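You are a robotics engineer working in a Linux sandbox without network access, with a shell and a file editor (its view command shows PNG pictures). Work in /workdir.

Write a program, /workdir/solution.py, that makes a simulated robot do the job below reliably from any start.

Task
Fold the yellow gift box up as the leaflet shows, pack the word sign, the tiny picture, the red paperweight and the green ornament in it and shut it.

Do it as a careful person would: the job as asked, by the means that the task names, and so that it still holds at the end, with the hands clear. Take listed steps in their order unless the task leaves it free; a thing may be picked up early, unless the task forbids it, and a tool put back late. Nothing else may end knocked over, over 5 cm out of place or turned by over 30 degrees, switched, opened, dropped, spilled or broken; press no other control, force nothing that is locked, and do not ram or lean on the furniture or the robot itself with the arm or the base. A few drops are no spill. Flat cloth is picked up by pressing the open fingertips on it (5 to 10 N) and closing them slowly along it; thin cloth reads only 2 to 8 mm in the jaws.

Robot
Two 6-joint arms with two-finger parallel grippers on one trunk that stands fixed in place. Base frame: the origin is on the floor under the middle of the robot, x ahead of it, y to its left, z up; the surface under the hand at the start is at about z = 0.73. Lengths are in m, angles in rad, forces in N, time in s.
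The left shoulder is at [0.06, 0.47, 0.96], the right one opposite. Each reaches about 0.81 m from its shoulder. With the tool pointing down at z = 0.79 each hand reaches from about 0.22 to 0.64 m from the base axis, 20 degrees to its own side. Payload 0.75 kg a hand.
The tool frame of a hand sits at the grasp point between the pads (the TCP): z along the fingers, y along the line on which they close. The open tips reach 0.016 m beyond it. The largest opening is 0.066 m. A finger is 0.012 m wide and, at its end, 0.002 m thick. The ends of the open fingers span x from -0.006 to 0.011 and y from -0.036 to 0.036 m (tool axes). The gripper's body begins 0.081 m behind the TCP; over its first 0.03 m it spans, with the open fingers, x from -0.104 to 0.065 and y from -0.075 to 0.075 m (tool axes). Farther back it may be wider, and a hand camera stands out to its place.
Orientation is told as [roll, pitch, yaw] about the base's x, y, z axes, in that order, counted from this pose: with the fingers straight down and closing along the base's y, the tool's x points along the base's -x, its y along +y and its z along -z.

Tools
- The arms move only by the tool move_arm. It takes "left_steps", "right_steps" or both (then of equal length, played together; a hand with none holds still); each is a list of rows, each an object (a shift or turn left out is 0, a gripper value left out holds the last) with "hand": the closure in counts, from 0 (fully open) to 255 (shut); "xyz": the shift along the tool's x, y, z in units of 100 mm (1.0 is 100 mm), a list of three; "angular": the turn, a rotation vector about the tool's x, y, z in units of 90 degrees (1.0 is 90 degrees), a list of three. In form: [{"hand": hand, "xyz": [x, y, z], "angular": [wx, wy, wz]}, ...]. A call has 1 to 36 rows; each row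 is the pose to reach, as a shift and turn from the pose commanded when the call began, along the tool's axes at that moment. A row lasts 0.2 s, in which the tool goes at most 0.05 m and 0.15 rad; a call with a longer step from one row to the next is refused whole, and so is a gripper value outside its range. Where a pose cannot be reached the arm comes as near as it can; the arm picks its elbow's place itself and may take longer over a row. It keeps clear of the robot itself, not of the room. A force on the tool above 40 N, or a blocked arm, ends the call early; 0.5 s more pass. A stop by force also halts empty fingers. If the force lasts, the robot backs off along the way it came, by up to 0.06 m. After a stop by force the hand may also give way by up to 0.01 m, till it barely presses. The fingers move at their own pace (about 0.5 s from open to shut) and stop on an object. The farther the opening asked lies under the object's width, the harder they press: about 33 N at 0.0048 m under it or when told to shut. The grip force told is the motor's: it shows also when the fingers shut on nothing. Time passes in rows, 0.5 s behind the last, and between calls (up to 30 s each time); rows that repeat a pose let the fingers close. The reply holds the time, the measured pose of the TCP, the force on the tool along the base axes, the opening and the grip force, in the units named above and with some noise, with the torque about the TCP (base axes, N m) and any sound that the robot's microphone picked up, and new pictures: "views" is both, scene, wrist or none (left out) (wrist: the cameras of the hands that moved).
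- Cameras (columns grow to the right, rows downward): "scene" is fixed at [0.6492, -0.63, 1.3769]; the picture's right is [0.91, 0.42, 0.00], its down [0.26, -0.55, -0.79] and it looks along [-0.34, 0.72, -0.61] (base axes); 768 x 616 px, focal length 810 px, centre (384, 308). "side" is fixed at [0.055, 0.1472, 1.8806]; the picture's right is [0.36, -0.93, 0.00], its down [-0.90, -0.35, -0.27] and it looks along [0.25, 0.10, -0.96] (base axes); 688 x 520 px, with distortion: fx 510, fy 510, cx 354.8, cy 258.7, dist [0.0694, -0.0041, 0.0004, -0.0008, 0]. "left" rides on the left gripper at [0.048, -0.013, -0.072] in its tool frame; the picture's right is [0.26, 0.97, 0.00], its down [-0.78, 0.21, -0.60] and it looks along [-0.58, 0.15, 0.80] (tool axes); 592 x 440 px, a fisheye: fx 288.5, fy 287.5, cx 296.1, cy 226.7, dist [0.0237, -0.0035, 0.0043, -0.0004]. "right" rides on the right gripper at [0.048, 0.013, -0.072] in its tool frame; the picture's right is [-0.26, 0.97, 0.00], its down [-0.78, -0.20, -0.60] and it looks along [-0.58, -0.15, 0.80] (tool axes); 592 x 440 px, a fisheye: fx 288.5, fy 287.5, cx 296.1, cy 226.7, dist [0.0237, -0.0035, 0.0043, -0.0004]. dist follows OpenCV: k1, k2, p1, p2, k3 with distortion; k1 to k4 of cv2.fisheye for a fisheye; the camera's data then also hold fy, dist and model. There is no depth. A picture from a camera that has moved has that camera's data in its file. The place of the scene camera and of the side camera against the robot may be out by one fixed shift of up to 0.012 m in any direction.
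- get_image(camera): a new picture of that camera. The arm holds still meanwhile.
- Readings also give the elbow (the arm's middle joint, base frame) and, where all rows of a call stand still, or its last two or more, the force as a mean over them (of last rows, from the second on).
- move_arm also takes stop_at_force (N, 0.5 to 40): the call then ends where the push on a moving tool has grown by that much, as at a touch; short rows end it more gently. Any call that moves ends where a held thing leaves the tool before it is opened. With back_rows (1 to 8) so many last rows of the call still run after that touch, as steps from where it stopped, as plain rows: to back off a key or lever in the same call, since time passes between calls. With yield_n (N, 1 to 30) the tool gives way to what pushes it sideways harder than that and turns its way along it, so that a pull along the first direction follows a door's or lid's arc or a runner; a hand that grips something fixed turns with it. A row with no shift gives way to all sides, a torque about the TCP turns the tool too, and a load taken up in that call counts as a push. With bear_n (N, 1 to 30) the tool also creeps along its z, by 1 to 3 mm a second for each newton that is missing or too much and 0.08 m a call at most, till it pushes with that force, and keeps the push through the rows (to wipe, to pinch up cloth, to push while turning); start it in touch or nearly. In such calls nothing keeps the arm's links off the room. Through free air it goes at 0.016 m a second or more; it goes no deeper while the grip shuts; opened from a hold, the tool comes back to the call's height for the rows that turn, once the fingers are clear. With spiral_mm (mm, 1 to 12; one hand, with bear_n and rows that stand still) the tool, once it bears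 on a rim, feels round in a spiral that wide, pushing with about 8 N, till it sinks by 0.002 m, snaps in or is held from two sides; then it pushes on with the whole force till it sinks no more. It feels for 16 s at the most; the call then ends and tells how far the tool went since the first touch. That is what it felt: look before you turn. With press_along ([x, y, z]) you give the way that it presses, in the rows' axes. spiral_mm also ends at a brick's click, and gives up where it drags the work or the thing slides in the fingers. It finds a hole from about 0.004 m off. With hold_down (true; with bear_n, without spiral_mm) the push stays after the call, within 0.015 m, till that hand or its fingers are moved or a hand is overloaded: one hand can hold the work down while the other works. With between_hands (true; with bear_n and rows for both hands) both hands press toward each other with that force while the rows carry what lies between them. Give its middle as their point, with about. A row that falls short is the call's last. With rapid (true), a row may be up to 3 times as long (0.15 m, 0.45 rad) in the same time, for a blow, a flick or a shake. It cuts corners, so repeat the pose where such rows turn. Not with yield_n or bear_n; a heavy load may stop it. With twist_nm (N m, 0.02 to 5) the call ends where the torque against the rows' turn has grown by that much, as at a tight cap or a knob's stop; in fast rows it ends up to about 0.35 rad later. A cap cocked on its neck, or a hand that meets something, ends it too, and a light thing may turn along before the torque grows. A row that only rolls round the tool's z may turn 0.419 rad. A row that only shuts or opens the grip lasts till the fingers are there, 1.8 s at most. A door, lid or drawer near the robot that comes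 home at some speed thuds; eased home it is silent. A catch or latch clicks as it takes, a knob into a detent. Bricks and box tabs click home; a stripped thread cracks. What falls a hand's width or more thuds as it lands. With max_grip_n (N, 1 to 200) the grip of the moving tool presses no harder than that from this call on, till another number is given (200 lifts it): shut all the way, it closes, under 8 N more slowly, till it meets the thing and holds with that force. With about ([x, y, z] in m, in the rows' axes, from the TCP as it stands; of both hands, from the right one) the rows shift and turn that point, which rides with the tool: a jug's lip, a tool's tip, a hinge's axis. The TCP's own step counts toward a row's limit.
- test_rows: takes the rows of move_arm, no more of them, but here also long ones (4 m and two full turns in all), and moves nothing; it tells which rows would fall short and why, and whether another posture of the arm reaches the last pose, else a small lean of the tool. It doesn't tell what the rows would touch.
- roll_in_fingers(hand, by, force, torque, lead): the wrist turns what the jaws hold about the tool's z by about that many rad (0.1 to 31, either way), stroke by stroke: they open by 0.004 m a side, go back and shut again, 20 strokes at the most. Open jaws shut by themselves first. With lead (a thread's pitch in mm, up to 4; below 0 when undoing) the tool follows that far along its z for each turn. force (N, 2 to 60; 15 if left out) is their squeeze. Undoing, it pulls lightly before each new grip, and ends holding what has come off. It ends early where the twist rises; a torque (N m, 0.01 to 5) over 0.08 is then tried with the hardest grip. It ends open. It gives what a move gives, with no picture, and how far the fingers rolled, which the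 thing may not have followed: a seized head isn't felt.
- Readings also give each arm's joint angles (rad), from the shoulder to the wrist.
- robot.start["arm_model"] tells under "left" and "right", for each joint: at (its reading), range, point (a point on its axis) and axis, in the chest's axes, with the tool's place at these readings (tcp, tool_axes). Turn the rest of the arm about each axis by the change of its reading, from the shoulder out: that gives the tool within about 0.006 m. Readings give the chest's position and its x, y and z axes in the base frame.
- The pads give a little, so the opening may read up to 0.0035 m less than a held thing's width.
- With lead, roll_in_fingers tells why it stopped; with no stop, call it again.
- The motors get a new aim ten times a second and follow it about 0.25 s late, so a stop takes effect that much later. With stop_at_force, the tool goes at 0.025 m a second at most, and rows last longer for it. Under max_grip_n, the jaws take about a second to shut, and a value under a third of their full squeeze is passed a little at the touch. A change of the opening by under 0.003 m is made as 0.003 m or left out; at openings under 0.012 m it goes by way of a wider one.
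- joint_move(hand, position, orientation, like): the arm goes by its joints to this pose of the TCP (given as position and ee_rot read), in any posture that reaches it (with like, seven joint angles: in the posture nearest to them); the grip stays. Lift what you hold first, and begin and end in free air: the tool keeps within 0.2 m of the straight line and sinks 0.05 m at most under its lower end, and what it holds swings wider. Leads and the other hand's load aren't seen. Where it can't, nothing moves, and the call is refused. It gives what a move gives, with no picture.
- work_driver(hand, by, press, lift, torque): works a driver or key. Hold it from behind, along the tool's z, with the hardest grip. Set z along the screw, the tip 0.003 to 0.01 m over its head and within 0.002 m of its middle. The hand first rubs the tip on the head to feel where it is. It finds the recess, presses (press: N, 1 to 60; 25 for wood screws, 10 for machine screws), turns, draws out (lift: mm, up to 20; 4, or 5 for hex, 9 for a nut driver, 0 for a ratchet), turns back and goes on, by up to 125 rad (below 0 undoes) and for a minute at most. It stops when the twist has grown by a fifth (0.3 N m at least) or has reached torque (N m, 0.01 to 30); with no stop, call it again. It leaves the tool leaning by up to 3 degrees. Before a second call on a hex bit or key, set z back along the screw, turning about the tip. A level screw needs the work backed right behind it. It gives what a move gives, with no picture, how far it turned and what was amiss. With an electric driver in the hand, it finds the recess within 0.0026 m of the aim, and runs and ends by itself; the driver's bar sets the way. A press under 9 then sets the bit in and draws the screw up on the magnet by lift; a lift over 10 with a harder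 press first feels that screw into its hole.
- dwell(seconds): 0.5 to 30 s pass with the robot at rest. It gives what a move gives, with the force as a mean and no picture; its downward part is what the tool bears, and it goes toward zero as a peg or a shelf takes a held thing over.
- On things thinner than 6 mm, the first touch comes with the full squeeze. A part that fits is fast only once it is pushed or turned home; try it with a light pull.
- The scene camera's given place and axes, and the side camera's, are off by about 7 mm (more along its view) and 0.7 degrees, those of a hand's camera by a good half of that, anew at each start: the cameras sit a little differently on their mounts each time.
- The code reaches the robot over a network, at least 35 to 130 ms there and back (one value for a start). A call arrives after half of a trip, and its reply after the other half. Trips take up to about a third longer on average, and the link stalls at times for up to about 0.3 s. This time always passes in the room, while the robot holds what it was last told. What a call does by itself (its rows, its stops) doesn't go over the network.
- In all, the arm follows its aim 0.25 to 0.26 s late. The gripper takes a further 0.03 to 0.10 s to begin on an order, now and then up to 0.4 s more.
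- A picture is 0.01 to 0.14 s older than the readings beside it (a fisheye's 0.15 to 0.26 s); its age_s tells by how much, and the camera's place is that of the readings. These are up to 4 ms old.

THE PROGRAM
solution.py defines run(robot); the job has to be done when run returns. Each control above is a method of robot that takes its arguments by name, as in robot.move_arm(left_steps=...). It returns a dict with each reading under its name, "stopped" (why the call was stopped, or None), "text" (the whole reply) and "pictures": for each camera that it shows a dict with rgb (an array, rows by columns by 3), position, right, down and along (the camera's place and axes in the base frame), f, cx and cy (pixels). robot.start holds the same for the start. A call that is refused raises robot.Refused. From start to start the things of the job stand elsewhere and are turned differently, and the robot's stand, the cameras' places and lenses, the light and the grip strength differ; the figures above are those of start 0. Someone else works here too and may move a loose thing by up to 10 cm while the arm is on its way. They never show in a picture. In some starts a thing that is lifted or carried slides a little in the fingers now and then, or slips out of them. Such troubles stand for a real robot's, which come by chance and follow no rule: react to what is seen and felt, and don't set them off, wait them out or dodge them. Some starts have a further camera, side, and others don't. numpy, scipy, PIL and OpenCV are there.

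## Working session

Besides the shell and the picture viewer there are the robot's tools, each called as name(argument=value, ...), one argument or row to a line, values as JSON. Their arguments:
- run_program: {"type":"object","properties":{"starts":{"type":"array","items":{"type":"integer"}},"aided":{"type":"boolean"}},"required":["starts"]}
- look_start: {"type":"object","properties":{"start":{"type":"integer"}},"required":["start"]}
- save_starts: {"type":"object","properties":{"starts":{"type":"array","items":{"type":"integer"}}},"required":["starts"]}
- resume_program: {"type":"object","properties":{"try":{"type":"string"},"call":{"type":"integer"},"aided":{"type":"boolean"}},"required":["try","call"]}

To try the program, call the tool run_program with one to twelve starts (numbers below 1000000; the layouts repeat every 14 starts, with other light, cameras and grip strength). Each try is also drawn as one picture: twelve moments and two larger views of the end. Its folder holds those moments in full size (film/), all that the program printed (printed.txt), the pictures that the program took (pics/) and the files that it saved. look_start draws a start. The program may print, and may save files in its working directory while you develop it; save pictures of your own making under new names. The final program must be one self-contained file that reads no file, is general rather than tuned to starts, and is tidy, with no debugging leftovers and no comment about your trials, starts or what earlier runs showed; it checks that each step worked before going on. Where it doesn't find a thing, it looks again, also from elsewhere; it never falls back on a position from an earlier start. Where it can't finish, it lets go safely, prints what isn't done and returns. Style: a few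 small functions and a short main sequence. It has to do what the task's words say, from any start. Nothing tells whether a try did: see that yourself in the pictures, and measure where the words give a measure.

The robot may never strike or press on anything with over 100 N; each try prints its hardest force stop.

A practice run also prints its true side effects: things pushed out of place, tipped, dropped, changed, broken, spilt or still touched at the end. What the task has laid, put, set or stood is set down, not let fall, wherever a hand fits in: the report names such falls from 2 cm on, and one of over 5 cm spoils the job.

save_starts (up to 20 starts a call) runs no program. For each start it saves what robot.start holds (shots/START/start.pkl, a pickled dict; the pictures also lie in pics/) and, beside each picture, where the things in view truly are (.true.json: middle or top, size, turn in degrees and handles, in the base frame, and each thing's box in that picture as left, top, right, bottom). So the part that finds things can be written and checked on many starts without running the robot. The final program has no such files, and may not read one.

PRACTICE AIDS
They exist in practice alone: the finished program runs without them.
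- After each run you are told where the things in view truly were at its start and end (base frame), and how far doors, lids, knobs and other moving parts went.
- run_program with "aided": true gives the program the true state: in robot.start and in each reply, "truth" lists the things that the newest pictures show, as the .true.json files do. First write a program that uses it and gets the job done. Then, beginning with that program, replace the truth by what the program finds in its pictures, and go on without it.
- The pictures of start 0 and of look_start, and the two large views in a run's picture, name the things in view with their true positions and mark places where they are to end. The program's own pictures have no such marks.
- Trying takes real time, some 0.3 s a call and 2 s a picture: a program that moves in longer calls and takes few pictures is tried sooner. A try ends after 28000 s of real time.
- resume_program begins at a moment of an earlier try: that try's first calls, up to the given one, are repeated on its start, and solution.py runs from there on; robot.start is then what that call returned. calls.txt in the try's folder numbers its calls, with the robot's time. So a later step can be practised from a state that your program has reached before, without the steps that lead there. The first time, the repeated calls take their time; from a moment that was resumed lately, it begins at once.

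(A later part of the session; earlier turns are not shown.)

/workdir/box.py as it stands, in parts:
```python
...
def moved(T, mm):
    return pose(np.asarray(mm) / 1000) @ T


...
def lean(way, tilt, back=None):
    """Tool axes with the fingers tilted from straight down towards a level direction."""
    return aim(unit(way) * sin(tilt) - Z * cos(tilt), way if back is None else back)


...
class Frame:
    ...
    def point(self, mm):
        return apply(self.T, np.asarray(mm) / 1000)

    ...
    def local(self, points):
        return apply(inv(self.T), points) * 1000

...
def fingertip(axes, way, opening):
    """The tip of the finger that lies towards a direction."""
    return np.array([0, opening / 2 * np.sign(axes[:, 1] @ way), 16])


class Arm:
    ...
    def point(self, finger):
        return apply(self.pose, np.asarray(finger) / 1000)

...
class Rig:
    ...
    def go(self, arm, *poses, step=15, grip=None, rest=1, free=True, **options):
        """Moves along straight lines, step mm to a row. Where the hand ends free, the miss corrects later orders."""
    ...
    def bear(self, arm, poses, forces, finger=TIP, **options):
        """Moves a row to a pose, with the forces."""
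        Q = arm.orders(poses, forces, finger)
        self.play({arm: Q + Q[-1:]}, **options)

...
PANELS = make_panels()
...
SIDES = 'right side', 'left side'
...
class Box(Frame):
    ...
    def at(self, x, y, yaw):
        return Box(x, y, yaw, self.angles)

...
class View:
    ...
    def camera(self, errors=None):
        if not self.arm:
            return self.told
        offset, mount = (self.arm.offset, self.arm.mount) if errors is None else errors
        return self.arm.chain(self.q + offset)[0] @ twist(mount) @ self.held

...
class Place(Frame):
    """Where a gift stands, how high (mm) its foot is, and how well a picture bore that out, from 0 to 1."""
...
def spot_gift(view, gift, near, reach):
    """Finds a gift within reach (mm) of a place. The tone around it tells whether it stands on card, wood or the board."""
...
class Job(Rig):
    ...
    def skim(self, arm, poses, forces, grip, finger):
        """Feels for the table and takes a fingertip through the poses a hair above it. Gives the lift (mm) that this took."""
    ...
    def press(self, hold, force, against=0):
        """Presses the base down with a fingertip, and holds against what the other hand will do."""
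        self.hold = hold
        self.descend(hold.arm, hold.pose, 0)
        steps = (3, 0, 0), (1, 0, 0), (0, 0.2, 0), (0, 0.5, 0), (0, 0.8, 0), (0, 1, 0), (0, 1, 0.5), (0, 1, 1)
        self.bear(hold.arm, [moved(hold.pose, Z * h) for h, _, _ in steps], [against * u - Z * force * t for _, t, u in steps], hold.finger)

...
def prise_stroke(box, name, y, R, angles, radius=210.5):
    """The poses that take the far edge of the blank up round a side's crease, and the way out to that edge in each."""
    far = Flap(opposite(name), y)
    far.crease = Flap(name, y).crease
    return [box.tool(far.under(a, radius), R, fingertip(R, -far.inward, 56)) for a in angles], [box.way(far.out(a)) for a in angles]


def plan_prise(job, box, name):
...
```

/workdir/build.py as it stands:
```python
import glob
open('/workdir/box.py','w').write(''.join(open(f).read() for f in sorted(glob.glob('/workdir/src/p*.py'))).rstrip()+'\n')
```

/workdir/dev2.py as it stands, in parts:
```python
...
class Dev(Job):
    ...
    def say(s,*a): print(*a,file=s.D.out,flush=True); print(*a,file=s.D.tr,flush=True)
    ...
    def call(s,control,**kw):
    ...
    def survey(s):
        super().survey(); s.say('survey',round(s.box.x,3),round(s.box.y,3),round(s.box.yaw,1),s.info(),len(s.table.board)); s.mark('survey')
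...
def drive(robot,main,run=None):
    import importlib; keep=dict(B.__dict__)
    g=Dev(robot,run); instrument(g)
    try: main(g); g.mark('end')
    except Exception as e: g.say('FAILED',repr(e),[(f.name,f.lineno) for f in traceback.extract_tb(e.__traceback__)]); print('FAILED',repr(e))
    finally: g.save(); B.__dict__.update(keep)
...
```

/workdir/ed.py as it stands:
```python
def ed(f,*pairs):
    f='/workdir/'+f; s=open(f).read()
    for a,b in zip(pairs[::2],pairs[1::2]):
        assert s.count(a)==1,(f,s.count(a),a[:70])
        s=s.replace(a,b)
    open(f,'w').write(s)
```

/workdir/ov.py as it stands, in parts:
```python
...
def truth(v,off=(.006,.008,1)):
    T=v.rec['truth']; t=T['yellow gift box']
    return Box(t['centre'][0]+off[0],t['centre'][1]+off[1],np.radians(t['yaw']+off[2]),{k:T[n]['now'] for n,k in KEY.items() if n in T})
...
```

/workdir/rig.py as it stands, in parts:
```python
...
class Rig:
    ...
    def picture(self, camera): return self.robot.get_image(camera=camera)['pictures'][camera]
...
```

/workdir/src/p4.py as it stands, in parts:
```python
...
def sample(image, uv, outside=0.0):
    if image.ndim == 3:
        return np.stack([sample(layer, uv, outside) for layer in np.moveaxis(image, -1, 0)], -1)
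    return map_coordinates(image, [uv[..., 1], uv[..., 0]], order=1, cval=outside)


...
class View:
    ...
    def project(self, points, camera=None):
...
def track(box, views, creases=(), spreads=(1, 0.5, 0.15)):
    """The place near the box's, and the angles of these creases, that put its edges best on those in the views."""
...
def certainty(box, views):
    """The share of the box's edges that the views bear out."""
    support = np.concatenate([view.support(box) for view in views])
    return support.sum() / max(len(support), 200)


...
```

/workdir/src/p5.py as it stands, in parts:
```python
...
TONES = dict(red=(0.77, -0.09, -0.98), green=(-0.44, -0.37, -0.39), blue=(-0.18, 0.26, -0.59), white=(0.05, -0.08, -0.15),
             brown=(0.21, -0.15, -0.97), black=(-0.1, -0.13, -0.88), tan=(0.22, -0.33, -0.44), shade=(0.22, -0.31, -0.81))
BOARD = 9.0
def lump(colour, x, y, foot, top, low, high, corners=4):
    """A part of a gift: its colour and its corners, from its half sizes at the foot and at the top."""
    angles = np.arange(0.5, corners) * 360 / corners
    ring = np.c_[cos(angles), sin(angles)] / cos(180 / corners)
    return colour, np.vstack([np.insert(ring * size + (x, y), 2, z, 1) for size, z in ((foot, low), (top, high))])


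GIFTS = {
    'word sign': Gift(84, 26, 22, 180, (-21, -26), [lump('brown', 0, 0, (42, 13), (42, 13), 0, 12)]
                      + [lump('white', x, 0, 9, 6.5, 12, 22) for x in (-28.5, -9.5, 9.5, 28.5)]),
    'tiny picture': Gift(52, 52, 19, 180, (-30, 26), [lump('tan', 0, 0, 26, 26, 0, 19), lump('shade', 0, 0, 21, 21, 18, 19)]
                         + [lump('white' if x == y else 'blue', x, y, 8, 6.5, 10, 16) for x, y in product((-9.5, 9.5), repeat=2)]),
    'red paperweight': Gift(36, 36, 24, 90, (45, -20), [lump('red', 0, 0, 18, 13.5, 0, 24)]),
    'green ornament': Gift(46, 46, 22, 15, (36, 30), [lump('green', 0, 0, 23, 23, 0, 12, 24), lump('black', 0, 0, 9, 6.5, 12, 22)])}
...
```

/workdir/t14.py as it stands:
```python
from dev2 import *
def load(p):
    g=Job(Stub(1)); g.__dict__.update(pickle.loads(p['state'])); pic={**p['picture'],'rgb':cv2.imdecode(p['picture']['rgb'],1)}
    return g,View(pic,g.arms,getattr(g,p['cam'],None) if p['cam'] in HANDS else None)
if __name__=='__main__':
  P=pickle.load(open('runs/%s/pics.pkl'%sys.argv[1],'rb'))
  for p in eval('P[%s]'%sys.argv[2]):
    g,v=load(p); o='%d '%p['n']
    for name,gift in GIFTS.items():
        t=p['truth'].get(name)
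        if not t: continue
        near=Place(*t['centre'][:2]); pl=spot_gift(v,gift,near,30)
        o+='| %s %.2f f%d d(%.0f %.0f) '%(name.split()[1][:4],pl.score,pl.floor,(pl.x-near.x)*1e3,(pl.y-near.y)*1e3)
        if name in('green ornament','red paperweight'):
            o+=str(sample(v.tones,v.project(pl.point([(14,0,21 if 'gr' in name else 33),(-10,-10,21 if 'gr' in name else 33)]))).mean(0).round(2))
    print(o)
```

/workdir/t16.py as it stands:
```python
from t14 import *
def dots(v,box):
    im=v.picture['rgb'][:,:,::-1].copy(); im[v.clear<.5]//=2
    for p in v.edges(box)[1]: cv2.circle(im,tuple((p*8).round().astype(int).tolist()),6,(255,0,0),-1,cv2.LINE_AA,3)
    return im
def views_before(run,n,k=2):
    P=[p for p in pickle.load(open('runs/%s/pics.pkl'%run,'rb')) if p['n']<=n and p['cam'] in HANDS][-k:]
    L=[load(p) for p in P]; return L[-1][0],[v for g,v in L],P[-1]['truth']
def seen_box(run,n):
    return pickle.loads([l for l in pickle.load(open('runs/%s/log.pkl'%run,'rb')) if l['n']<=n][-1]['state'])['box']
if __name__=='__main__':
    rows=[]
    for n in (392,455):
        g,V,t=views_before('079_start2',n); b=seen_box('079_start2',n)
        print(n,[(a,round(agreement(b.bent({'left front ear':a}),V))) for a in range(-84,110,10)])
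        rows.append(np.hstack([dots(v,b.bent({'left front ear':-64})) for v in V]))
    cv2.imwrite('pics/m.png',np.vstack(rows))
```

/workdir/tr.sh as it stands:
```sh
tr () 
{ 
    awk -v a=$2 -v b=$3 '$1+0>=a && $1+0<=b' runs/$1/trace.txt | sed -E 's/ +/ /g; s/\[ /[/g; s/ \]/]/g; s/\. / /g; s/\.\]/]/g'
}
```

```bash
cd /workdir; cat exp1.py; python3 - <<'E'
import pickle
for k in (1,11,10,0,6,13):
    L=pickle.load(open('/workdir/runs/090_start%d/log.pkl'%k,'rb'))
    import sys; sys.path.insert(0,'.'); import dev2
    s=pickle.loads(L[0]['state']); print(k,[ (a.offset.round(3),a.mount.round(3)) for a in s['arms']][0])
E
python3 -c "
import pickle;t=pickle.load(open('/workdir/runs/090_start1/log.pkl','rb'))[0]['truth'];print(t['left side'],t['yellow gift box'])"
```

```text
from dev2 import *
def trial(job, arm, name, y, flip, tilt, press, N, G, top=9):
    box, way = job.box, PANELS[name].way
    R = lean(way, tilt, Y*flip); finger = fingertip(R, -way, 56)
    far = Flap(opposite(name), y); far.crease = Flap(name, y).crease
    at = lambda out: box.tool(far.under(0, 210.5+out), R, finger)
    tip = lambda: box.local(arm.point(fingertip(R, -way, arm.opening)))
    lift = job.skim(arm, at(8), 56, finger); floor = tip()[2]-0.5; o=''
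    for out, share in ((5,0),(2,0),(0,0.2),(0,0.6),(0,1)):
        job.bear(arm, [moved(at(out), lift)], [box.way(way*N*share)], finger)
        lift = lift + Z*np.clip(floor+1.0-tip()[2], -0.7, 0.7)/2; o+=' %.1f/%.1f'%(tip()[0],tip()[2]-floor)
    job.bear(arm, [moved(at(0), lift-Z)]*5, [box.way(way*N - Z*press*s) for s in (0.2,0.4,0.7,1,1)], finger); o+=' | dn %.1f/%.1f'%(tip()[0],tip()[2]-floor)
    if G:
        arm.grip=40; job.bear(arm, [moved(at(0), lift-Z)]*6, [box.way(way*N - Z*press)]*6, finger, max_grip_n=G); o+=' jaw %.1f/%.1f o%.0f'%(tip()[0],tip()[2]-floor,arm.opening)
    angles=np.r_[0,0,0,0:3:0.3,3:top+.1]; downs=np.r_[0.6,0.3,0.1,np.zeros(len(angles)-3)]*press
    job.bear(arm, [moved(box.tool(far.under(a,210.5),R,finger),lift-Z) for a in angles], [box.way(Z*(min(a,0.8)-d)-far.out(a)*N) for a,d in zip(angles,downs)], finger)
    o+=' up %.1f/%.1f o%.0f'%(tip()[0],tip()[2]-floor,arm.opening)
    job.call('get_image',camera='scene'); job.say('t%d p%d N%.1f G%.1f:'%(tilt,press,N,G),o,'=>',job.angles(SIDES),job.info())
    job.go(arm, moved(arm.pose, box.way(-way*3-Z*18)), step=6, free=False)
    job.go(arm, moved(arm.pose, box.way(-way*25)), step=8, grip=56, free=False, max_grip_n=200)
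    job.go(arm, moved(arm.pose, Z*50))
def series(job, variants, name='right side'):
    _, arm, (y, R, push), hold = plan_prise(job, job.box, name); flip=1 if np.allclose(R,lean(PANELS[name].way,7,Y)) else -1
    job.say(arm.name,y,flip); job.press(hold, 20, against=-job.box.way(PANELS[name].way)*2.5)
    def true(): t=job.D.truth['yellow gift box']; return np.array([*t['centre'][:2],t['yaw']])
    job.call('get_image',camera='scene'); t0=true(); b0=job.box
    for v in variants:
        trial(job,arm,name,y,flip,*v); job.call('get_image',camera='scene')
        job.box=b0.at(*(np.array([b0.x,b0.y,b0.yaw])+true()-t0))
1 (array([-0.022,  0.01 , -0.015, -0.026,  0.04 ,  0.032]), array([ 0.002,  0.003, -0.004,  0.001, -0.007, -0.001]))
11 (array([-0.013,  0.005, -0.004, -0.003,  0.011, -0.012]), array([-0.004, -0.002,  0.002, -0.003, -0.003,  0.   ]))
10 (array([-0.026,  0.   , -0.001,  0.05 ,  0.001,  0.004]), array([ 0.001, -0.001, -0.006,  0.001, -0.003, -0.   ]))
0 (array([-0.001,  0.009, -0.01 , -0.041,  0.041,  0.04 ]), array([-0.006,  0.002,  0.005, -0.005, -0.002, -0.001]))
6 (array([ 0.006, -0.   ,  0.002, -0.037, -0.019,  0.048]), array([ 0.005, -0.001, -0.006, -0.006, -0.001, -0.001]))
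13 (array([ 0.015,  0.002, -0.002, -0.05 , -0.007,  0.045]), array([-0.008, -0.003,  0.006, -0.01 , -0.002, -0.001]))
{'name': 'yellow gift box left side', 'centre': [0.221, 0.17, 0.731], 'moves': 'turns', 'axis': [0.74, 0.68, 0.0], 'pivot': [0.234, 0.156, 0.731], 'now': 0.0, 'shut_open': [90.0, 0.0]} {'name': 'yellow gift box', 'centre': [0.292, 0.093, 0.731], 'size': [0.171, 0.141, 0.003], 'yaw': -47.0, 'tilt': 0, 'foot_top_z': [0.73, 0.733]}
```

```bash
cd /workdir; cat > exp3.py <<'E'
from dev2 import *
def trial(job, arm, name, y, flip, tilt, press, N, step, split=True):
    box, way = job.box, PANELS[name].way
    R = lean(way, tilt, Y*flip); finger = fingertip(R, -way, 56)
    angles=np.r_[[0]*7, 0:3:step, 3:10:max(1,step)]
    poses, ways = prise_stroke(box, name, y, R, angles)
    seating = np.r_[0.25,.5,1,1,.67,.33,.17, [0] * len(angles)]*press
    forces = [Z * (min(a, 0.8) - p) - w * N for a, w, p in zip(angles, ways, seating)]
    nearing = [moved(poses[0], ways[0] * mm) for mm in np.r_[np.linspace(8, 0, 4), 0, 0]]
    lift = job.skim(arm, nearing, [forces[7] * share for share in (0, 0, 0.2, 0.6, 1)], 56, finger)
    poses = [moved(T, Z * (lift - 1)) for T in poses]
    def st(): t=box.local(arm.point(fingertip(R, -way, arm.opening))); return ' %.1f/%.1f g%.1f |'%(t[0],t[2],job.D.reply[arm.name+'_grasp_force'])
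    o='lift %.1f'%lift+st(); n=len(angles)
    cuts=[0,4,7]+[int(np.searchsorted(angles,a)) for a in (.5,1,2,4)]+[n] if split else [0,n]
    cuts=sorted(set(cuts))
    for a,b in zip(cuts,cuts[1:]): job.bear(arm,poses[a:b],forces[a:b],finger); o+=st()
    job.call('get_image',camera='scene'); job.say('t%d p%d N%.1f s%.1f:'%(tilt,press,N,step),o,'=>',job.angles(SIDES),job.D.truth['yellow gift box']['tilt'])
    job.go(arm, moved(arm.pose, box.way(-way*3-Z*18)), step=6, free=False)
    job.go(arm, moved(arm.pose, box.way(-way*25)), step=8, grip=56, free=False)
    job.go(arm, moved(arm.pose, Z*50))
def series(job, variants, name='right side'):
    _, arm, (y, R, push), hold = plan_prise(job, job.box, name); flip=1 if np.allclose(R,lean(PANELS[name].way,7,Y)) else -1
    job.say(arm.name,y,flip); job.press(hold, 20, against=-job.box.way(PANELS[name].way)*2.5)
    def true(): t=job.D.truth['yellow gift box']; return np.array([*t['centre'][:2],t['yaw']])
    job.call('get_image',camera='scene'); t0=true(); b0=job.box
    for v in variants:
        trial(job,arm,name,y,flip,*v); job.call('get_image',camera='scene')
        job.box=b0.at(*(np.array([b0.x,b0.y,b0.yaw])+true()-t0))
E
cat > solution.py <<'E'
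import sys; sys.path.insert(0,'/workdir')
from exp3 import *
def main(g):
    g.survey(); series(g,[(7,6,5.5,.3),(7,10,5.5,.3),(7,6,9,.3),(15,6,5.5,.3),(2,6,5.5,.3),(7,6,5.5,1,False),(7,6,9,1,False),(15,10,9,1,False),(25,10,7,1,False)])
def run(robot): drive(robot,main)
E
```

```text
(no output)
```

run_program(
  starts=[1,11],
  aided=true,
)

```text
start 1: the program ran to its end; ended at 206 s after 107 calls; force stops 0; side effects: gift box right side is still touched; picture: runs/091_start1/film.png
truly, at the start (base frame, m): yellow gift box middle [0.292, 0.093, 0.731], turned -47.0 degrees; word sign middle [0.559, -0.056, 0.75], turned -60.0 degrees; yellow gift box inside top [0.293, 0.094, 0.733], turned -47.0 degrees; tiny picture middle [0.596, -0.151, 0.748], turned -74.0 degrees; red paperweight middle [0.466, -0.092, 0.751], turned -52.0 degrees; green ornament middle [0.504, -0.179, 0.75], turned -86.0 degrees; yellow gift box back wall middle [0.358, 0.154, 0.731], turned to -0.0 degrees (shut 90.0, open 0.0); yellow gift box right back ear middle [0.429, 0.076, 0.731], turned to 0.0 degrees (shut 90.0, open 0.0); yellow gift box right side middle [0.363, 0.015, 0.731], turned to 0.0 degrees (shut 90.0, open 0.0); yellow gift box left back ear middle [0.287, 0.231, 0.731], turned to 0.0 degrees (shut 90.0, open 0.0); yellow gift box lid middle [0.421, 0.211, 0.731], turned to -0.0 degrees (shut 90.0, open 0.0); yellow gift box left side middle [0.221, 0.17, 0.731], turned to 0.0 degrees (shut 90.0, open 0.0); yellow gift box right front ear middle [0.296, -0.046, 0.731], turned to 0.0 degrees (shut 90.0, open 0.0); yellow gift box front wall middle [0.225, 0.032, 0.731], turned to -0.0 degrees (shut 90.0, open 0.0); yellow gift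 box right lid wing middle [0.488, 0.143, 0.731], turned to 0.0 degrees (shut 90.0, open 0.0); yellow gift box left lid wing middle [0.358, 0.283, 0.731], turned to 0.0 degrees (shut 90.0, open 0.0)
truly, at the end (base frame, m): yellow gift box middle [0.293, 0.093, 0.731], turned -47.0 degrees; word sign middle [0.559, -0.056, 0.75], turned -60.0 degrees; yellow gift box inside top [0.294, 0.095, 0.733], turned -47.0 degrees; tiny picture middle [0.596, -0.151, 0.748], turned -74.0 degrees; red paperweight middle [0.466, -0.092, 0.751], turned -52.0 degrees; green ornament middle [0.504, -0.179, 0.75], turned -86.0 degrees; yellow gift box right back ear middle [0.43, 0.077, 0.732], turned to 1.1 degrees (shut 90.0, open 0.0); yellow gift box left back ear middle [0.288, 0.231, 0.732], turned to 0.2 degrees (shut 90.0, open 0.0); yellow gift box right side middle [0.364, 0.016, 0.731], turned to -0.0 degrees (shut 90.0, open 0.0); yellow gift box left side middle [0.222, 0.171, 0.732], turned to 1.2 degrees (shut 90.0, open 0.0); yellow gift box back wall middle [0.359, 0.155, 0.732], turned to 0.1 degrees (shut 90.0, open 0.0); yellow gift box left lid wing middle [0.359, 0.284, 0.732], turned to -0.0 degrees (shut 90.0, open 0.0); yellow gift box right lid wing middle [0.488, 0.143, 0.732], turned to 0.7 degrees (shut 90.0, open 0.0); yellow gift box right front ear middle [0.296, -0.046, 0.732], turned to 0.1 degrees (shut 90.0, open 0.0); yellow gift box left front ear middle [0.154, 0.109, 0.732], turned to -0.0 degrees (shut 90.0, open 0.0); yellow gift box lid middle [0.422, 0.212, 0.732], turned to -0.1 degrees (shut 90.0, open 0.0)
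truly, parts that move: yellow gift box back wall turns from 90 (shut) to 0 (open) degrees: -0 at the start, -0 to 2.5 on the way, 0.1 at the end; yellow gift box right back ear turns from 90 (shut) to 0 (open) degrees: 0 at the start, 0 to 1.1 on the way, 1.1 at the end; yellow gift box right side turns from 90 (shut) to 0 (open) degrees: 0 at the start, 0 to 8.5 on the way, -0 at the end; yellow gift box left back ear turns from 90 (shut) to 0 (open) degrees: 0 at the start, 0 to 0.2 on the way, 0.2 at the end; yellow gift box lid turns from 90 (shut) to 0 (open) degrees: -0 at the start, -0.1 to 0.4 on the way, -0.1 at the end; yellow gift box left side turns from 90 (shut) to 0 (open) degrees: 0 at the start, -0.2 to 1.3 on the way, 1.2 at the end; yellow gift box right front ear turns from 90 (shut) to 0 (open) degrees: 0 at the start, 0 to 0.1 on the way, 0.1 at the end; yellow gift box front wall turns from 90 (shut) to 0 (open) degrees: -0 at the start, -0 to -0 on the way, -0 at the end
FAILED Trouble('a hand fell short')

start 11: the program ran to its end; ended at 341 s after 223 calls; force stops 0; side effects: gift box right side is still touched; picture: runs/091_start11/film.png
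truly, at the start (base frame, m): yellow gift box middle [0.377, 0.061, 0.731], turned -60.0 degrees; word sign middle [0.537, -0.069, 0.75], turned -48.0 degrees; yellow gift box inside top [0.378, 0.062, 0.733], turned -60.0 degrees; tiny picture middle [0.592, -0.154, 0.748], turned -62.0 degrees; red paperweight middle [0.453, -0.123, 0.751], turned -40.0 degrees; green ornament middle [0.508, -0.2, 0.75], turned -74.0 degrees; yellow gift box left front ear middle [0.245, 0.105, 0.731], turned to 0.0 degrees (shut 90.0, open 0.0); yellow gift box right front ear middle [0.351, -0.076, 0.731], turned to 0.0 degrees (shut 90.0, open 0.0); yellow gift box front wall middle [0.299, 0.015, 0.731], turned to -0.0 degrees (shut 90.0, open 0.0); yellow gift box wall top middle [0.279, 0.004, 0.731], turned to -0.0 degrees (shut 90.0, open 0.0); yellow gift box left side middle [0.323, 0.152, 0.731], turned to 0.0 degrees (shut 90.0, open 0.0); yellow gift box inner wall middle [0.26, -0.008, 0.731], turned to 0.0 degrees (shut 90.0, open 0.0); gift board middle [0.52, -0.13, 0.734], turned -54.0 degrees; yellow gift box right side middle [0.43, -0.03, 0.731], turned to 0.0 degrees (shut 90.0, open 0.0); yellow gift box left back ear middle [0.401, 0.197, 0.731], turned to 0.0 degrees (shut 90.0, open 0.0); yellow gift box back wall middle [0.454, 0.107, 0.731], turned to -0.0 degrees (shut 90.0, open 0.0)
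truly, at the end (base frame, m): yellow gift box middle [0.378, 0.064, 0.732], turned -60.0 degrees; word sign middle [0.537, -0.069, 0.75], turned -48.0 degrees; yellow gift box inside top [0.379, 0.064, 0.733], turned -60.0 degrees; tiny picture middle [0.592, -0.154, 0.748], turned -62.0 degrees; red paperweight middle [0.453, -0.123, 0.751], turned -40.0 degrees; green ornament middle [0.508, -0.2, 0.75], turned -74.0 degrees; yellow gift box right side middle [0.431, -0.027, 0.731], turned to -0.1 degrees (shut 90.0, open 0.0); yellow gift box right back ear middle [0.508, 0.019, 0.732], turned to 0.5 degrees (shut 90.0, open 0.0); yellow gift box left side middle [0.324, 0.154, 0.732], turned to 1.2 degrees (shut 90.0, open 0.0); yellow gift box right front ear middle [0.352, -0.073, 0.732], turned to 0.3 degrees (shut 90.0, open 0.0); yellow gift box left back ear middle [0.402, 0.199, 0.732], turned to 0.1 degrees (shut 90.0, open 0.0); yellow gift box left front ear middle [0.246, 0.108, 0.732], turned to 0.0 degrees (shut 90.0, open 0.0); yellow gift box back wall middle [0.455, 0.109, 0.732], turned to 0.0 degrees (shut 90.0, open 0.0); yellow gift box front wall middle [0.3, 0.018, 0.732], turned to 0.6 degrees (shut 90.0, open 0.0); gift board middle [0.52, -0.13, 0.734], turned -54.0 degrees; yellow gift box wall top middle [0.28, 0.006, 0.732], turned to -0.0 degrees (shut 90.0, open 0.0)
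truly, parts that move: yellow gift box left front ear turns from 90 (shut) to 0 (open) degrees: 0 at the start, 0 to 0.1 on the way, 0 at the end; yellow gift box right front ear turns from 90 (shut) to 0 (open) degrees: 0 at the start, 0 to 0.3 on the way, 0.3 at the end; yellow gift box front wall turns from 90 (shut) to 0 (open) degrees: -0 at the start, -0 to 0.8 on the way, 0.6 at the end; yellow gift box wall top turns from 90 (shut) to 0 (open) degrees: -0 at the start, -0 to -0 on the way, -0 at the end; yellow gift box left side turns from 90 (shut) to 0 (open) degrees: 0 at the start, -0.1 to 1.7 on the way, 1.2 at the end; yellow gift box inner wall turns from 90 (shut) to 0 (open) degrees: 0 at the start, 0 to 0 on the way, -0 at the end; yellow gift box right side turns from 90 (shut) to 0 (open) degrees: 0 at the start, -0.1 to 8.9 on the way, -0.1 at the end; yellow gift box left back ear turns from 90 (shut) to 0 (open) degrees: 0 at the start, 0 to 0.1 on the way, 0.1 at the end
```

```bash
cd /workdir; cut -c1-210 runs/091_start1/log.txt runs/091_start11/log.txt
```

```text
survey 0.298 0.099 -46.6 (0.292 0.093 -47.0 tilt 0) 1852
== survey: call 30, 95 s, real 100 (moves 63 pics 16)
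left 50 1
t7 p6 N5.5 s0.3: lift -0.1 -124.5/0.3 g3.1 | -124.2/-0.9 g4.6 | -124.3/-0.8 g4.6 | -124.0/-0.4 g3.9 | -123.9/1.4 g4.1 | -124.1/4.4 g4.5 | -124.2/8.9 g3.6 | -122.1/30.8 g2.8 | => RS8 LS1 8
t7 p10 N5.5 s0.3: lift 0.6 -124.2/0.2 g3.7 | -124.2/-0.9 g4.2 | -124.3/-0.8 g4.2 | -124.2/0.3 g4.5 | -124.1/2.4 g3.7 | -124.1/5.4 g5.1 | -123.9/9.8 g4.5 | -121.7/32.2 g3.3 | => RS8 LS1 9
t7 p6 N9.0 s0.3: lift 0.2 -124.2/0.4 g5.5 | -124.0/-0.1 g5.7 | -124.1/-0.2 g5.8 | -124.0/0.1 g5.5 | -124.0/1.6 g5.4 | -123.8/4.8 g5.2 | -123.7/9.6 g4.8 | -121.4/32.5 g3.3 | => RS8 LS1 9
   >> call 107 left hand out of reach, approached as far as the arm can: row 3 (row 3: the arm would meet the robot's body; short by 0.004 m and 0.0 rad)
FAILED Trouble('a hand fell short') [('drive', 98), ('main', 4), ('series', 27), ('trial', 10), ('skim', 914), ('descend', 905), ('go', 332), ('play', 44), ('play', 299), ('unplayed', 306)]
survey 0.38 0.067 -59.7 (0.377 0.061 -60.0 tilt 0) 1812
== survey: call 30, 87 s, real 93 (moves 58 pics 16)
left 0 1
t7 p6 N5.5 s0.3: lift -0.9 -122.5/-0.0 g3.5 | -122.8/-1.3 g3.2 | -122.8/-1.2 g2.8 | -122.8/-0.3 g1.6 | -122.7/2.3 g2.3 | -122.5/5.4 g2.0 | -122.4/9.1 g2.0 | -120.3/31.8 g1.3 | => RS9 LS1 9
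t7 p10 N5.5 s0.3: lift -0.7 -122.7/0.9 g1.9 | -122.7/-1.0 g2.7 | -122.7/-1.0 g3.2 | -122.7/0.9 g2.1 | -122.7/2.1 g2.7 | -122.6/4.9 g1.7 | -122.7/9.6 g3.5 | -120.5/31.8 g1.3 | => RS9 LS1 9
t7 p6 N9.0 s0.3: lift -1.2 -122.5/0.7 g4.8 | -122.7/-1.0 g4.6 | -122.6/-1.1 g5.4 | -122.9/0.0 g3.8 | -122.8/1.4 g4.2 | -122.5/5.3 g4.0 | -122.6/10.0 g3.3 | -120.4/31.7 g2.7 | => RS9 LS1 9
t15 p6 N5.5 s0.3: lift -0.4 -122.9/0.1 g2.5 | -122.9/-0.8 g3.6 | -122.9/-0.8 g3.2 | -123.0/0.7 g2.6 | -122.6/2.7 g2.5 | -123.0/6.1 g2.6 | -122.7/10.1 g1.6 | -120.3/32.0 g1.9 | => RS8 LS1 9
t2 p6 N5.5 s0.3: lift -0.4 -123.3/1.0 g2.2 | -123.2/-1.1 g3.2 | -123.2/-1.1 g3.4 | -123.1/1.2 g1.9 | -123.2/3.6 g2.7 | -123.1/6.5 g2.5 | -122.8/10.4 g1.6 | -120.7/31.5 g1.0 | => RS9 LS1 9
t7 p6 N5.5 s1.0: lift -1.1 -123.2/0.3 g2.3 | -121.1/31.5 g1.2 | => RS8 LS1 9
t7 p6 N9.0 s1.0: lift -0.8 -123.2/0.7 g4.7 | -120.9/31.9 g2.7 | => RS9 LS1 9
t15 p10 N9.0 s1.0: lift 0.1 -123.1/0.7 g4.9 | -120.5/31.9 g2.4 | => RS9 LS1 9
t25 p10 N7.0 s1.0: lift -0.0 -122.0/1.1 g3.7 | -120.2/33.7 g2.6 | => RS9 LS2 9
== end: call 223, 340 s, real 471 (moves 418 pics 32)
```

```bash
cd /workdir; . ./tr.sh; for a in "3 259 267" "4 256 264" "9 275 283" "7 302 307" "13 279 284" "0 271 276"; do set -- $a; echo "-- $1"; tr 090_start$1 $2 $3 | cut -c1-110; done; grep -h "settle" runs/090_start{3,4,9,7,13,0}/log.txt | grep -v none | awk 'NR<0'; for k in 3 4 9 7 13 0; do grep -A12 -m1 "== fold_ear right front" runs/090_start$k/log.txt | grep -m1 settle; grep -A12 -m1 "== fold_ear left back" runs/090_start$k/log.txt | grep -m1 settle; done
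```

```text
-- 3
259 r r3 [144.6 -90.1 13.5] F [-2 -9 4] o 0.0 g 24.4 miss [0.1 0.2 0.5]
260 r r20 [94.8 -45.2 13.4] F [3 -15 4] o 0.0 g 24.1 miss [32 -3 0.4]
263 r r13 [78.9 -85.4 19.9] F [5 15 -3] o 0.0 g 24.8 miss [19.6 3 6.8]
264 r r1 [83.1 -86.1 19.8] F [2 13 -6] o 0.0 g 24.2 miss [4.2 -0.7 -0.1]
265 r r6 [79.9 -86.8 68.3] F [1 -1 -7] o 0.0 g 24.0 miss [1 -1.3 -1.5]
266 r r5 [80.3 -86.4 68.9] F [0 2 -6] o 0.0 g 23.8 miss [0.4 0.3 0.6]
267 r r8 [78.4 -122.8 127.5] F [2 11 -4] o 0.0 g 24.4 miss [0.1 -0.5 -1.1]
-- 4
256 r r3 [143.4 -91.2 13.4] F [-2 -8 4] o 0.0 g 19.1 miss [-0.4 -0.1 0.4]
257 r r20 [68.6 -41.8 14.3] F [-1 -13 3] o 0.0 g 19.0 miss [6 0.3 1.3]
260 r r10 [56.4 -89 10.7] F [-1 13 -7] o 0.0 g 18.7 miss [-2.1 -0.8 -2.2]
261 r r1 [56.2 -90.9 9.9] F [0 4 -6] o 0.0 g 19.1 miss [-0.2 -1.8 -0.8]
262 r r6 [57.7 -89.4 59.2] F [0 1 -6] o 0.0 g 19.3 miss [1.2 -0.3 -1.5]
263 r r5 [57.8 -88.9 60] F [0 1 -6] o 0.0 g 18.7 miss [0.1 0.5 0.8]
264 r r8 [56.3 -125.1 118.6] F [1 11 -5] o 0.0 g 18.2 miss [-1.3 -1.5 -1.7]
-- 9
275 r r3 [145 -90.1 13] F [-2 -11 3] o 0.0 g 25.1 miss [0.2 -0 -0.1]
276 r r20 [89.1 -45.3 13.7] F [1 -19 5] o 0.0 g 25.1 miss [26.3 -3.1 0.8]
279 r r12 [76.3 -86.7 18.2] F [5 13 -3] o 0.0 g 25.2 miss [16.9 1.8 5.1]
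280 r r1 [80.4 -87.1 18.6] F [2 5 -6] o 0.0 g 24.8 miss [4.1 -0.4 0.3]
281 r r6 [75.4 -86.7 67.1] F [1 5 -5] o 0.0 g 25.5 miss [-0.9 0 -1.1]
282 r r5 [75.3 -86.7 68] F [0 5 -6] o 0.0 g 25.7 miss [-0.1 0 0.9]
283 r r8 [72.7 -123 126.2] F [1 12 -4] o 0.0 g 25.3 miss [-1.1 -0.5 -1]
-- 7
302 l r19 [-144.9 125.8 77.9] F [1 0 3] o 0.0 g 22.3 miss [-0.7 -2.5 -0.1]
303 l r7 [-143.3 100 31.2] F [2 1 3] o 0.0 g 21.7 miss [0.7 -0.8 0.9]
304 l r5 [-145.3 93 16.6] F [-1 1 4] o 0.0 g 21.5 miss [-1.2 -0.4 -0.7]
305 l r3 [-142.1 91.3 13.8] F [-6 -0 4] o 0.0 g 21.5 miss [1.9 0.5 0.8]
306 l r20 [-59 100.1 14.8] F [-2 -1 2] o 0.0 g 22.5 miss [3.4 58 1.8]
307 l r5 [-59.3 100.5 14.8] F [8 2 -4] o 0.0 g 22.5 miss [-0.3 0.4 0]
-- 13
279 l r19 [-144.2 125.7 77.8] F [1 1 3] o 0.0 g 25.1 miss [1.2 -1.2 -0.2]
280 l r7 [-144.7 98.1 30.1] F [1 1 4] o 0.0 g 24.6 miss [0.6 -1.3 -0.2]
281 l r4 [-145 89.9 17.3] F [0 1 3] o 0.0 g 25.5 miss [0.3 -2 -0.1]
282 l r3 [-145.5 87.7 13.2] F [-1 1 4] o 0.0 g 25.0 miss [-0.1 -1.8 0.2]
283 l r20 [-55.9 103.3 13.4] F [-2 -0 1] o 0.0 g 25.8 miss [6.4 61.1 0.5]
284 l r5 [-56.9 105.6 13.2] F [7 1 -7] o 0.0 g 25.3 miss [-1 2.2 -0.2]
-- 0
271 l r36 [-141.5 138.1 72] F [2 1 5] o 0.0 g 26.1 miss [0.4 -3.1 1.5]
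272 l r3 [-140.6 138.1 69.1] F [2 0 3] o 0.0 g 26.0 miss [1.1 -3.1 -1.4]
273 l r7 [-140.5 104.8 28.6] F [1 2 3] o 0.0 g 25.7 miss [1.3 -1 0.2]
274 l r4 [-140.9 94.6 17.1] F [1 1 3] o 0.0 g 25.9 miss [0.8 -1.7 0.3]
275 l r3 [-142.4 92.5 13.3] F [0 1 4] o 0.0 g 25.9 miss [-0.7 -0.5 0.3]
276 l r20 [-63 42.4 13.2] F [8 3 -6] o 0.0 g 25.5 miss [-0.6 0.2 0.2]
  settle 27 right [ 0.   0.5 -0.9]x-0 hold [ 0. 20.] [ 0.2 -0.3 -0.9]
  settle 27 left [ 0.  -0.5 -0.9]x+0 hold [ -0. -20.] [-0.   0.6 -0.8]
  settle 27 right [ 0.   0.5 -0.9]x-0 hold [ 0. 20.] [ 0.2 -0.3 -0.9]
  settle 27 left [ 0.  -0.6 -0.8]x-1 hold [  0. -20.] [-0.   0.6 -0.8]
  settle 27 right [ 0.   0.5 -0.9]x-0 hold [ 0. 20.] [ 0.2 -0.3 -0.9]
  settle 27 left [ 0.  -0.5 -0.9]x+0 hold [ -0. -20.] [-0.   0.6 -0.8]
  settle 16 right [ 0.2  0.6 -0.8]x-1 hold [ 0. 20.] [ 0.1 -0.1 -1. ]
  settle 27 left [ 0.  -0.5 -0.9]x+0 hold [  0. -20.] [-0.   0.6 -0.8]
  settle 23 right [ 0.2  0.5 -0.9]x+1 hold [ 0. 20.] [ 0.4 -0.5 -0.8]
  settle 27 left [ 0.  -0.5 -0.9]x+0 hold [ -0. -20.] [-0.   0.6 -0.8]
  settle 17 right [ 0.2  0.6 -0.8]x-1 hold [ 0. 20.] [ 0.2 -0.3 -0.9]
  settle 27 left [ 0.  -0.6 -0.8]x-1 hold [ -0. -20.] [-0.   0.6 -0.8]
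```

```bash
cd /workdir; cat > t23.py <<'E'
from t16 import *
ims=[]
for k in (13,4,3,10,6):
    P=[p for p in pickle.load(open('runs/090_start%d/pics.pkl'%k,'rb')) if p['cam']=='right' and p['truth']['red paperweight']['centre'][2]<.747 and p['truth']['red paperweight']['centre'][0]<.4]
    o=''
    for p in P[:3]:
        g,v=load(p); t=p['truth']['red paperweight']; gift=GIFTS['red paperweight']
        pl=spot_gift(v,gift,Place(*t['centre'][:2],0,3),30); uv=v.project(pl.point([(0,0,27)]))[0]
        o+=' | %d %.2f d(%.0f %.0f) top %s'%(p['n'],pl.score,(pl.x-t['centre'][0])*1e3,(pl.y-t['centre'][1])*1e3,sample(v.tones,v.project(pl.point([(4,0,27),(-5,-5,27)]))).mean(0).round(2))
        if p is P[0]:
            u,w=uv.astype(int); ims.append(cv2.resize(v.picture['rgb'][max(0,w-90):max(0,w-90)+180,u-110:u+110,::-1],None,fx=1.2,fy=1.2)); b=track(g.box,[v]); o+=' cert %.2f'%certainty(b,[v])
    print(k,o)
cv2.imwrite('pics/m.png',np.hstack(ims))
E
python3 t23.py; sed -n 1,94p src/p4.py | grep -n "tones" 
```

```text
13  | 764 0.23 d(2 3) top [ 0.32 -0.04 -0.11] cert 0.72 | 766 0.22 d(3 4) top [ 0.26 -0.04 -0.08] | 768 0.24 d(2 3) top [ 0.42 -0.04 -0.27]
4  | 751 0.30 d(-5 -3) top [ 0.39 -0.05 -0.23] cert 0.83 | 753 0.26 d(-6 -3) top [ 0.35 -0.06 -0.22] | 755 0.17 d(-7 -3) top [ 0.54 -0.09 -0.42]
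3  | 788 0.34 d(0 5) top [ 0.44 -0.05 -0.26] cert 0.81 | 790 0.04 d(-1 -46) top [0. 0. 0.] | 792 0.00 d(41 6) top [0. 0. 0.]
10  | 920 0.39 d(2 2) top [ 0.48 -0.06 -0.28] cert 0.77 | 922 0.00 d(42 -21) top [0. 0. 0.] | 924 0.04 d(4 -46) top [0. 0. 0.]
6  | 754 0.35 d(5 3) top [ 0.53 -0.08 -0.34] cert 0.72 | 756 0.05 d(6 -46) top [0. 0. 0.] | 758 0.00 d(17 -12) top [0. 0. 0.]
36:        self.mark_tones()
76:    def mark_tones(self):
79:        tones = np.stack([red - green, blue - green, green], -1)
82:        self.tones = tones - np.median(np.vstack([tones[wood], (0.14, -0.2, 5.3)]), 0) + (0.14, -0.2, 0)
```

View /workdir/pics/m.png

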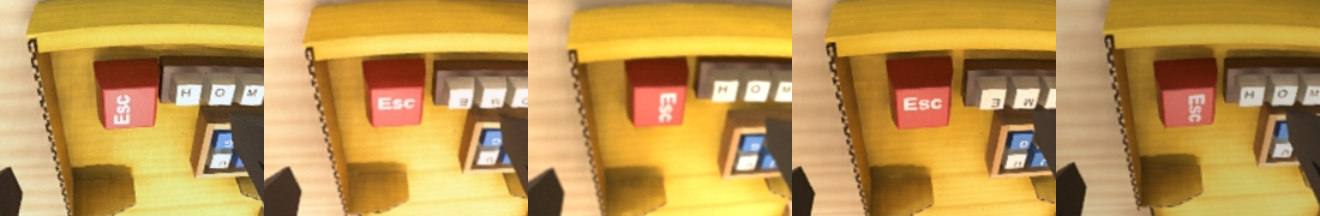

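```bash
cd /workdir; python3 - <<'E'
from ed import ed
ed('src/p5.py',"shade=(0.22, -0.31, -0.81))","shade=(0.22, -0.31, -0.81),\n             pink=(0.5, -0.06, -0.4))",
"[lump('red', 0, 0, 18, 13.5, 0, 24)])","[lump('red', 0, 0, 18, 13.5, 0, 24), lump('pink', 0, 0, 13.5, 13.5, 23, 24)])")
E
python3 build.py; cat > t24.py <<'E'
from t16 import *
from collections import defaultdict
S=defaultdict(list)
for k in map(int,sys.argv[1].split(',')):
    P=[p for p in pickle.load(open('runs/090_start%d/pics.pkl'%k,'rb')) if p['cam']=='right' and b'Place' in p['state']]
    for p in P[::2]:
        g,v=load(p); cam=v.camera(); 
        if cam[2,3]>0.9: continue
        for name in sys.argv[2].split(','):
            name=[n for n in GIFTS if name in n][0]; t=p['truth'][name]; c=np.array(t['centre']); gift=GIFTS[name]
            uv=v.project(c[None]); 
            if norm(uv-(296,200))>110: 
                tgt=cam[:3,3]+cam[:3,2]*0.15; pl=spot_gift(v,gift,Place(*tgt[:2]),40)
                if norm([pl.x-c[0],pl.y-c[1]])>.02: S[name,'false'].append(pl.score)
                continue
            pl=spot_gift(v,gift,Place(*c[:2]),30); S[name,'box' if c[0]<.4 else 'out'].append(pl.score)
for k,v in sorted(S.items()): print(k,np.sort(v).round(2) if k[1]!='false' else np.sort(v)[-5:].round(2))
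E
OMP_NUM_THREADS=1 python3 t24.py 13,4,3 paper,ornament & OMP_NUM_THREADS=1 python3 t24.py 10,6,8 paper,ornament; wait
```

```text
('green ornament', 'false') [0.07 0.08]
('green ornament', 'out') [0.59]
('red paperweight', 'false') [0.13 0.18]
('red paperweight', 'out') [0.63]
('green ornament', 'box') [0.3  0.33]
('green ornament', 'false') [0.15 0.15 0.15 0.15 0.2 ]
('green ornament', 'out') [0.49 0.55 0.6 ]
('red paperweight', 'box') [0.49 0.52]
('red paperweight', 'false') [0.21 0.21 0.21 0.23 0.26]
('red paperweight', 'out') [0.61 0.63 0.68]
```

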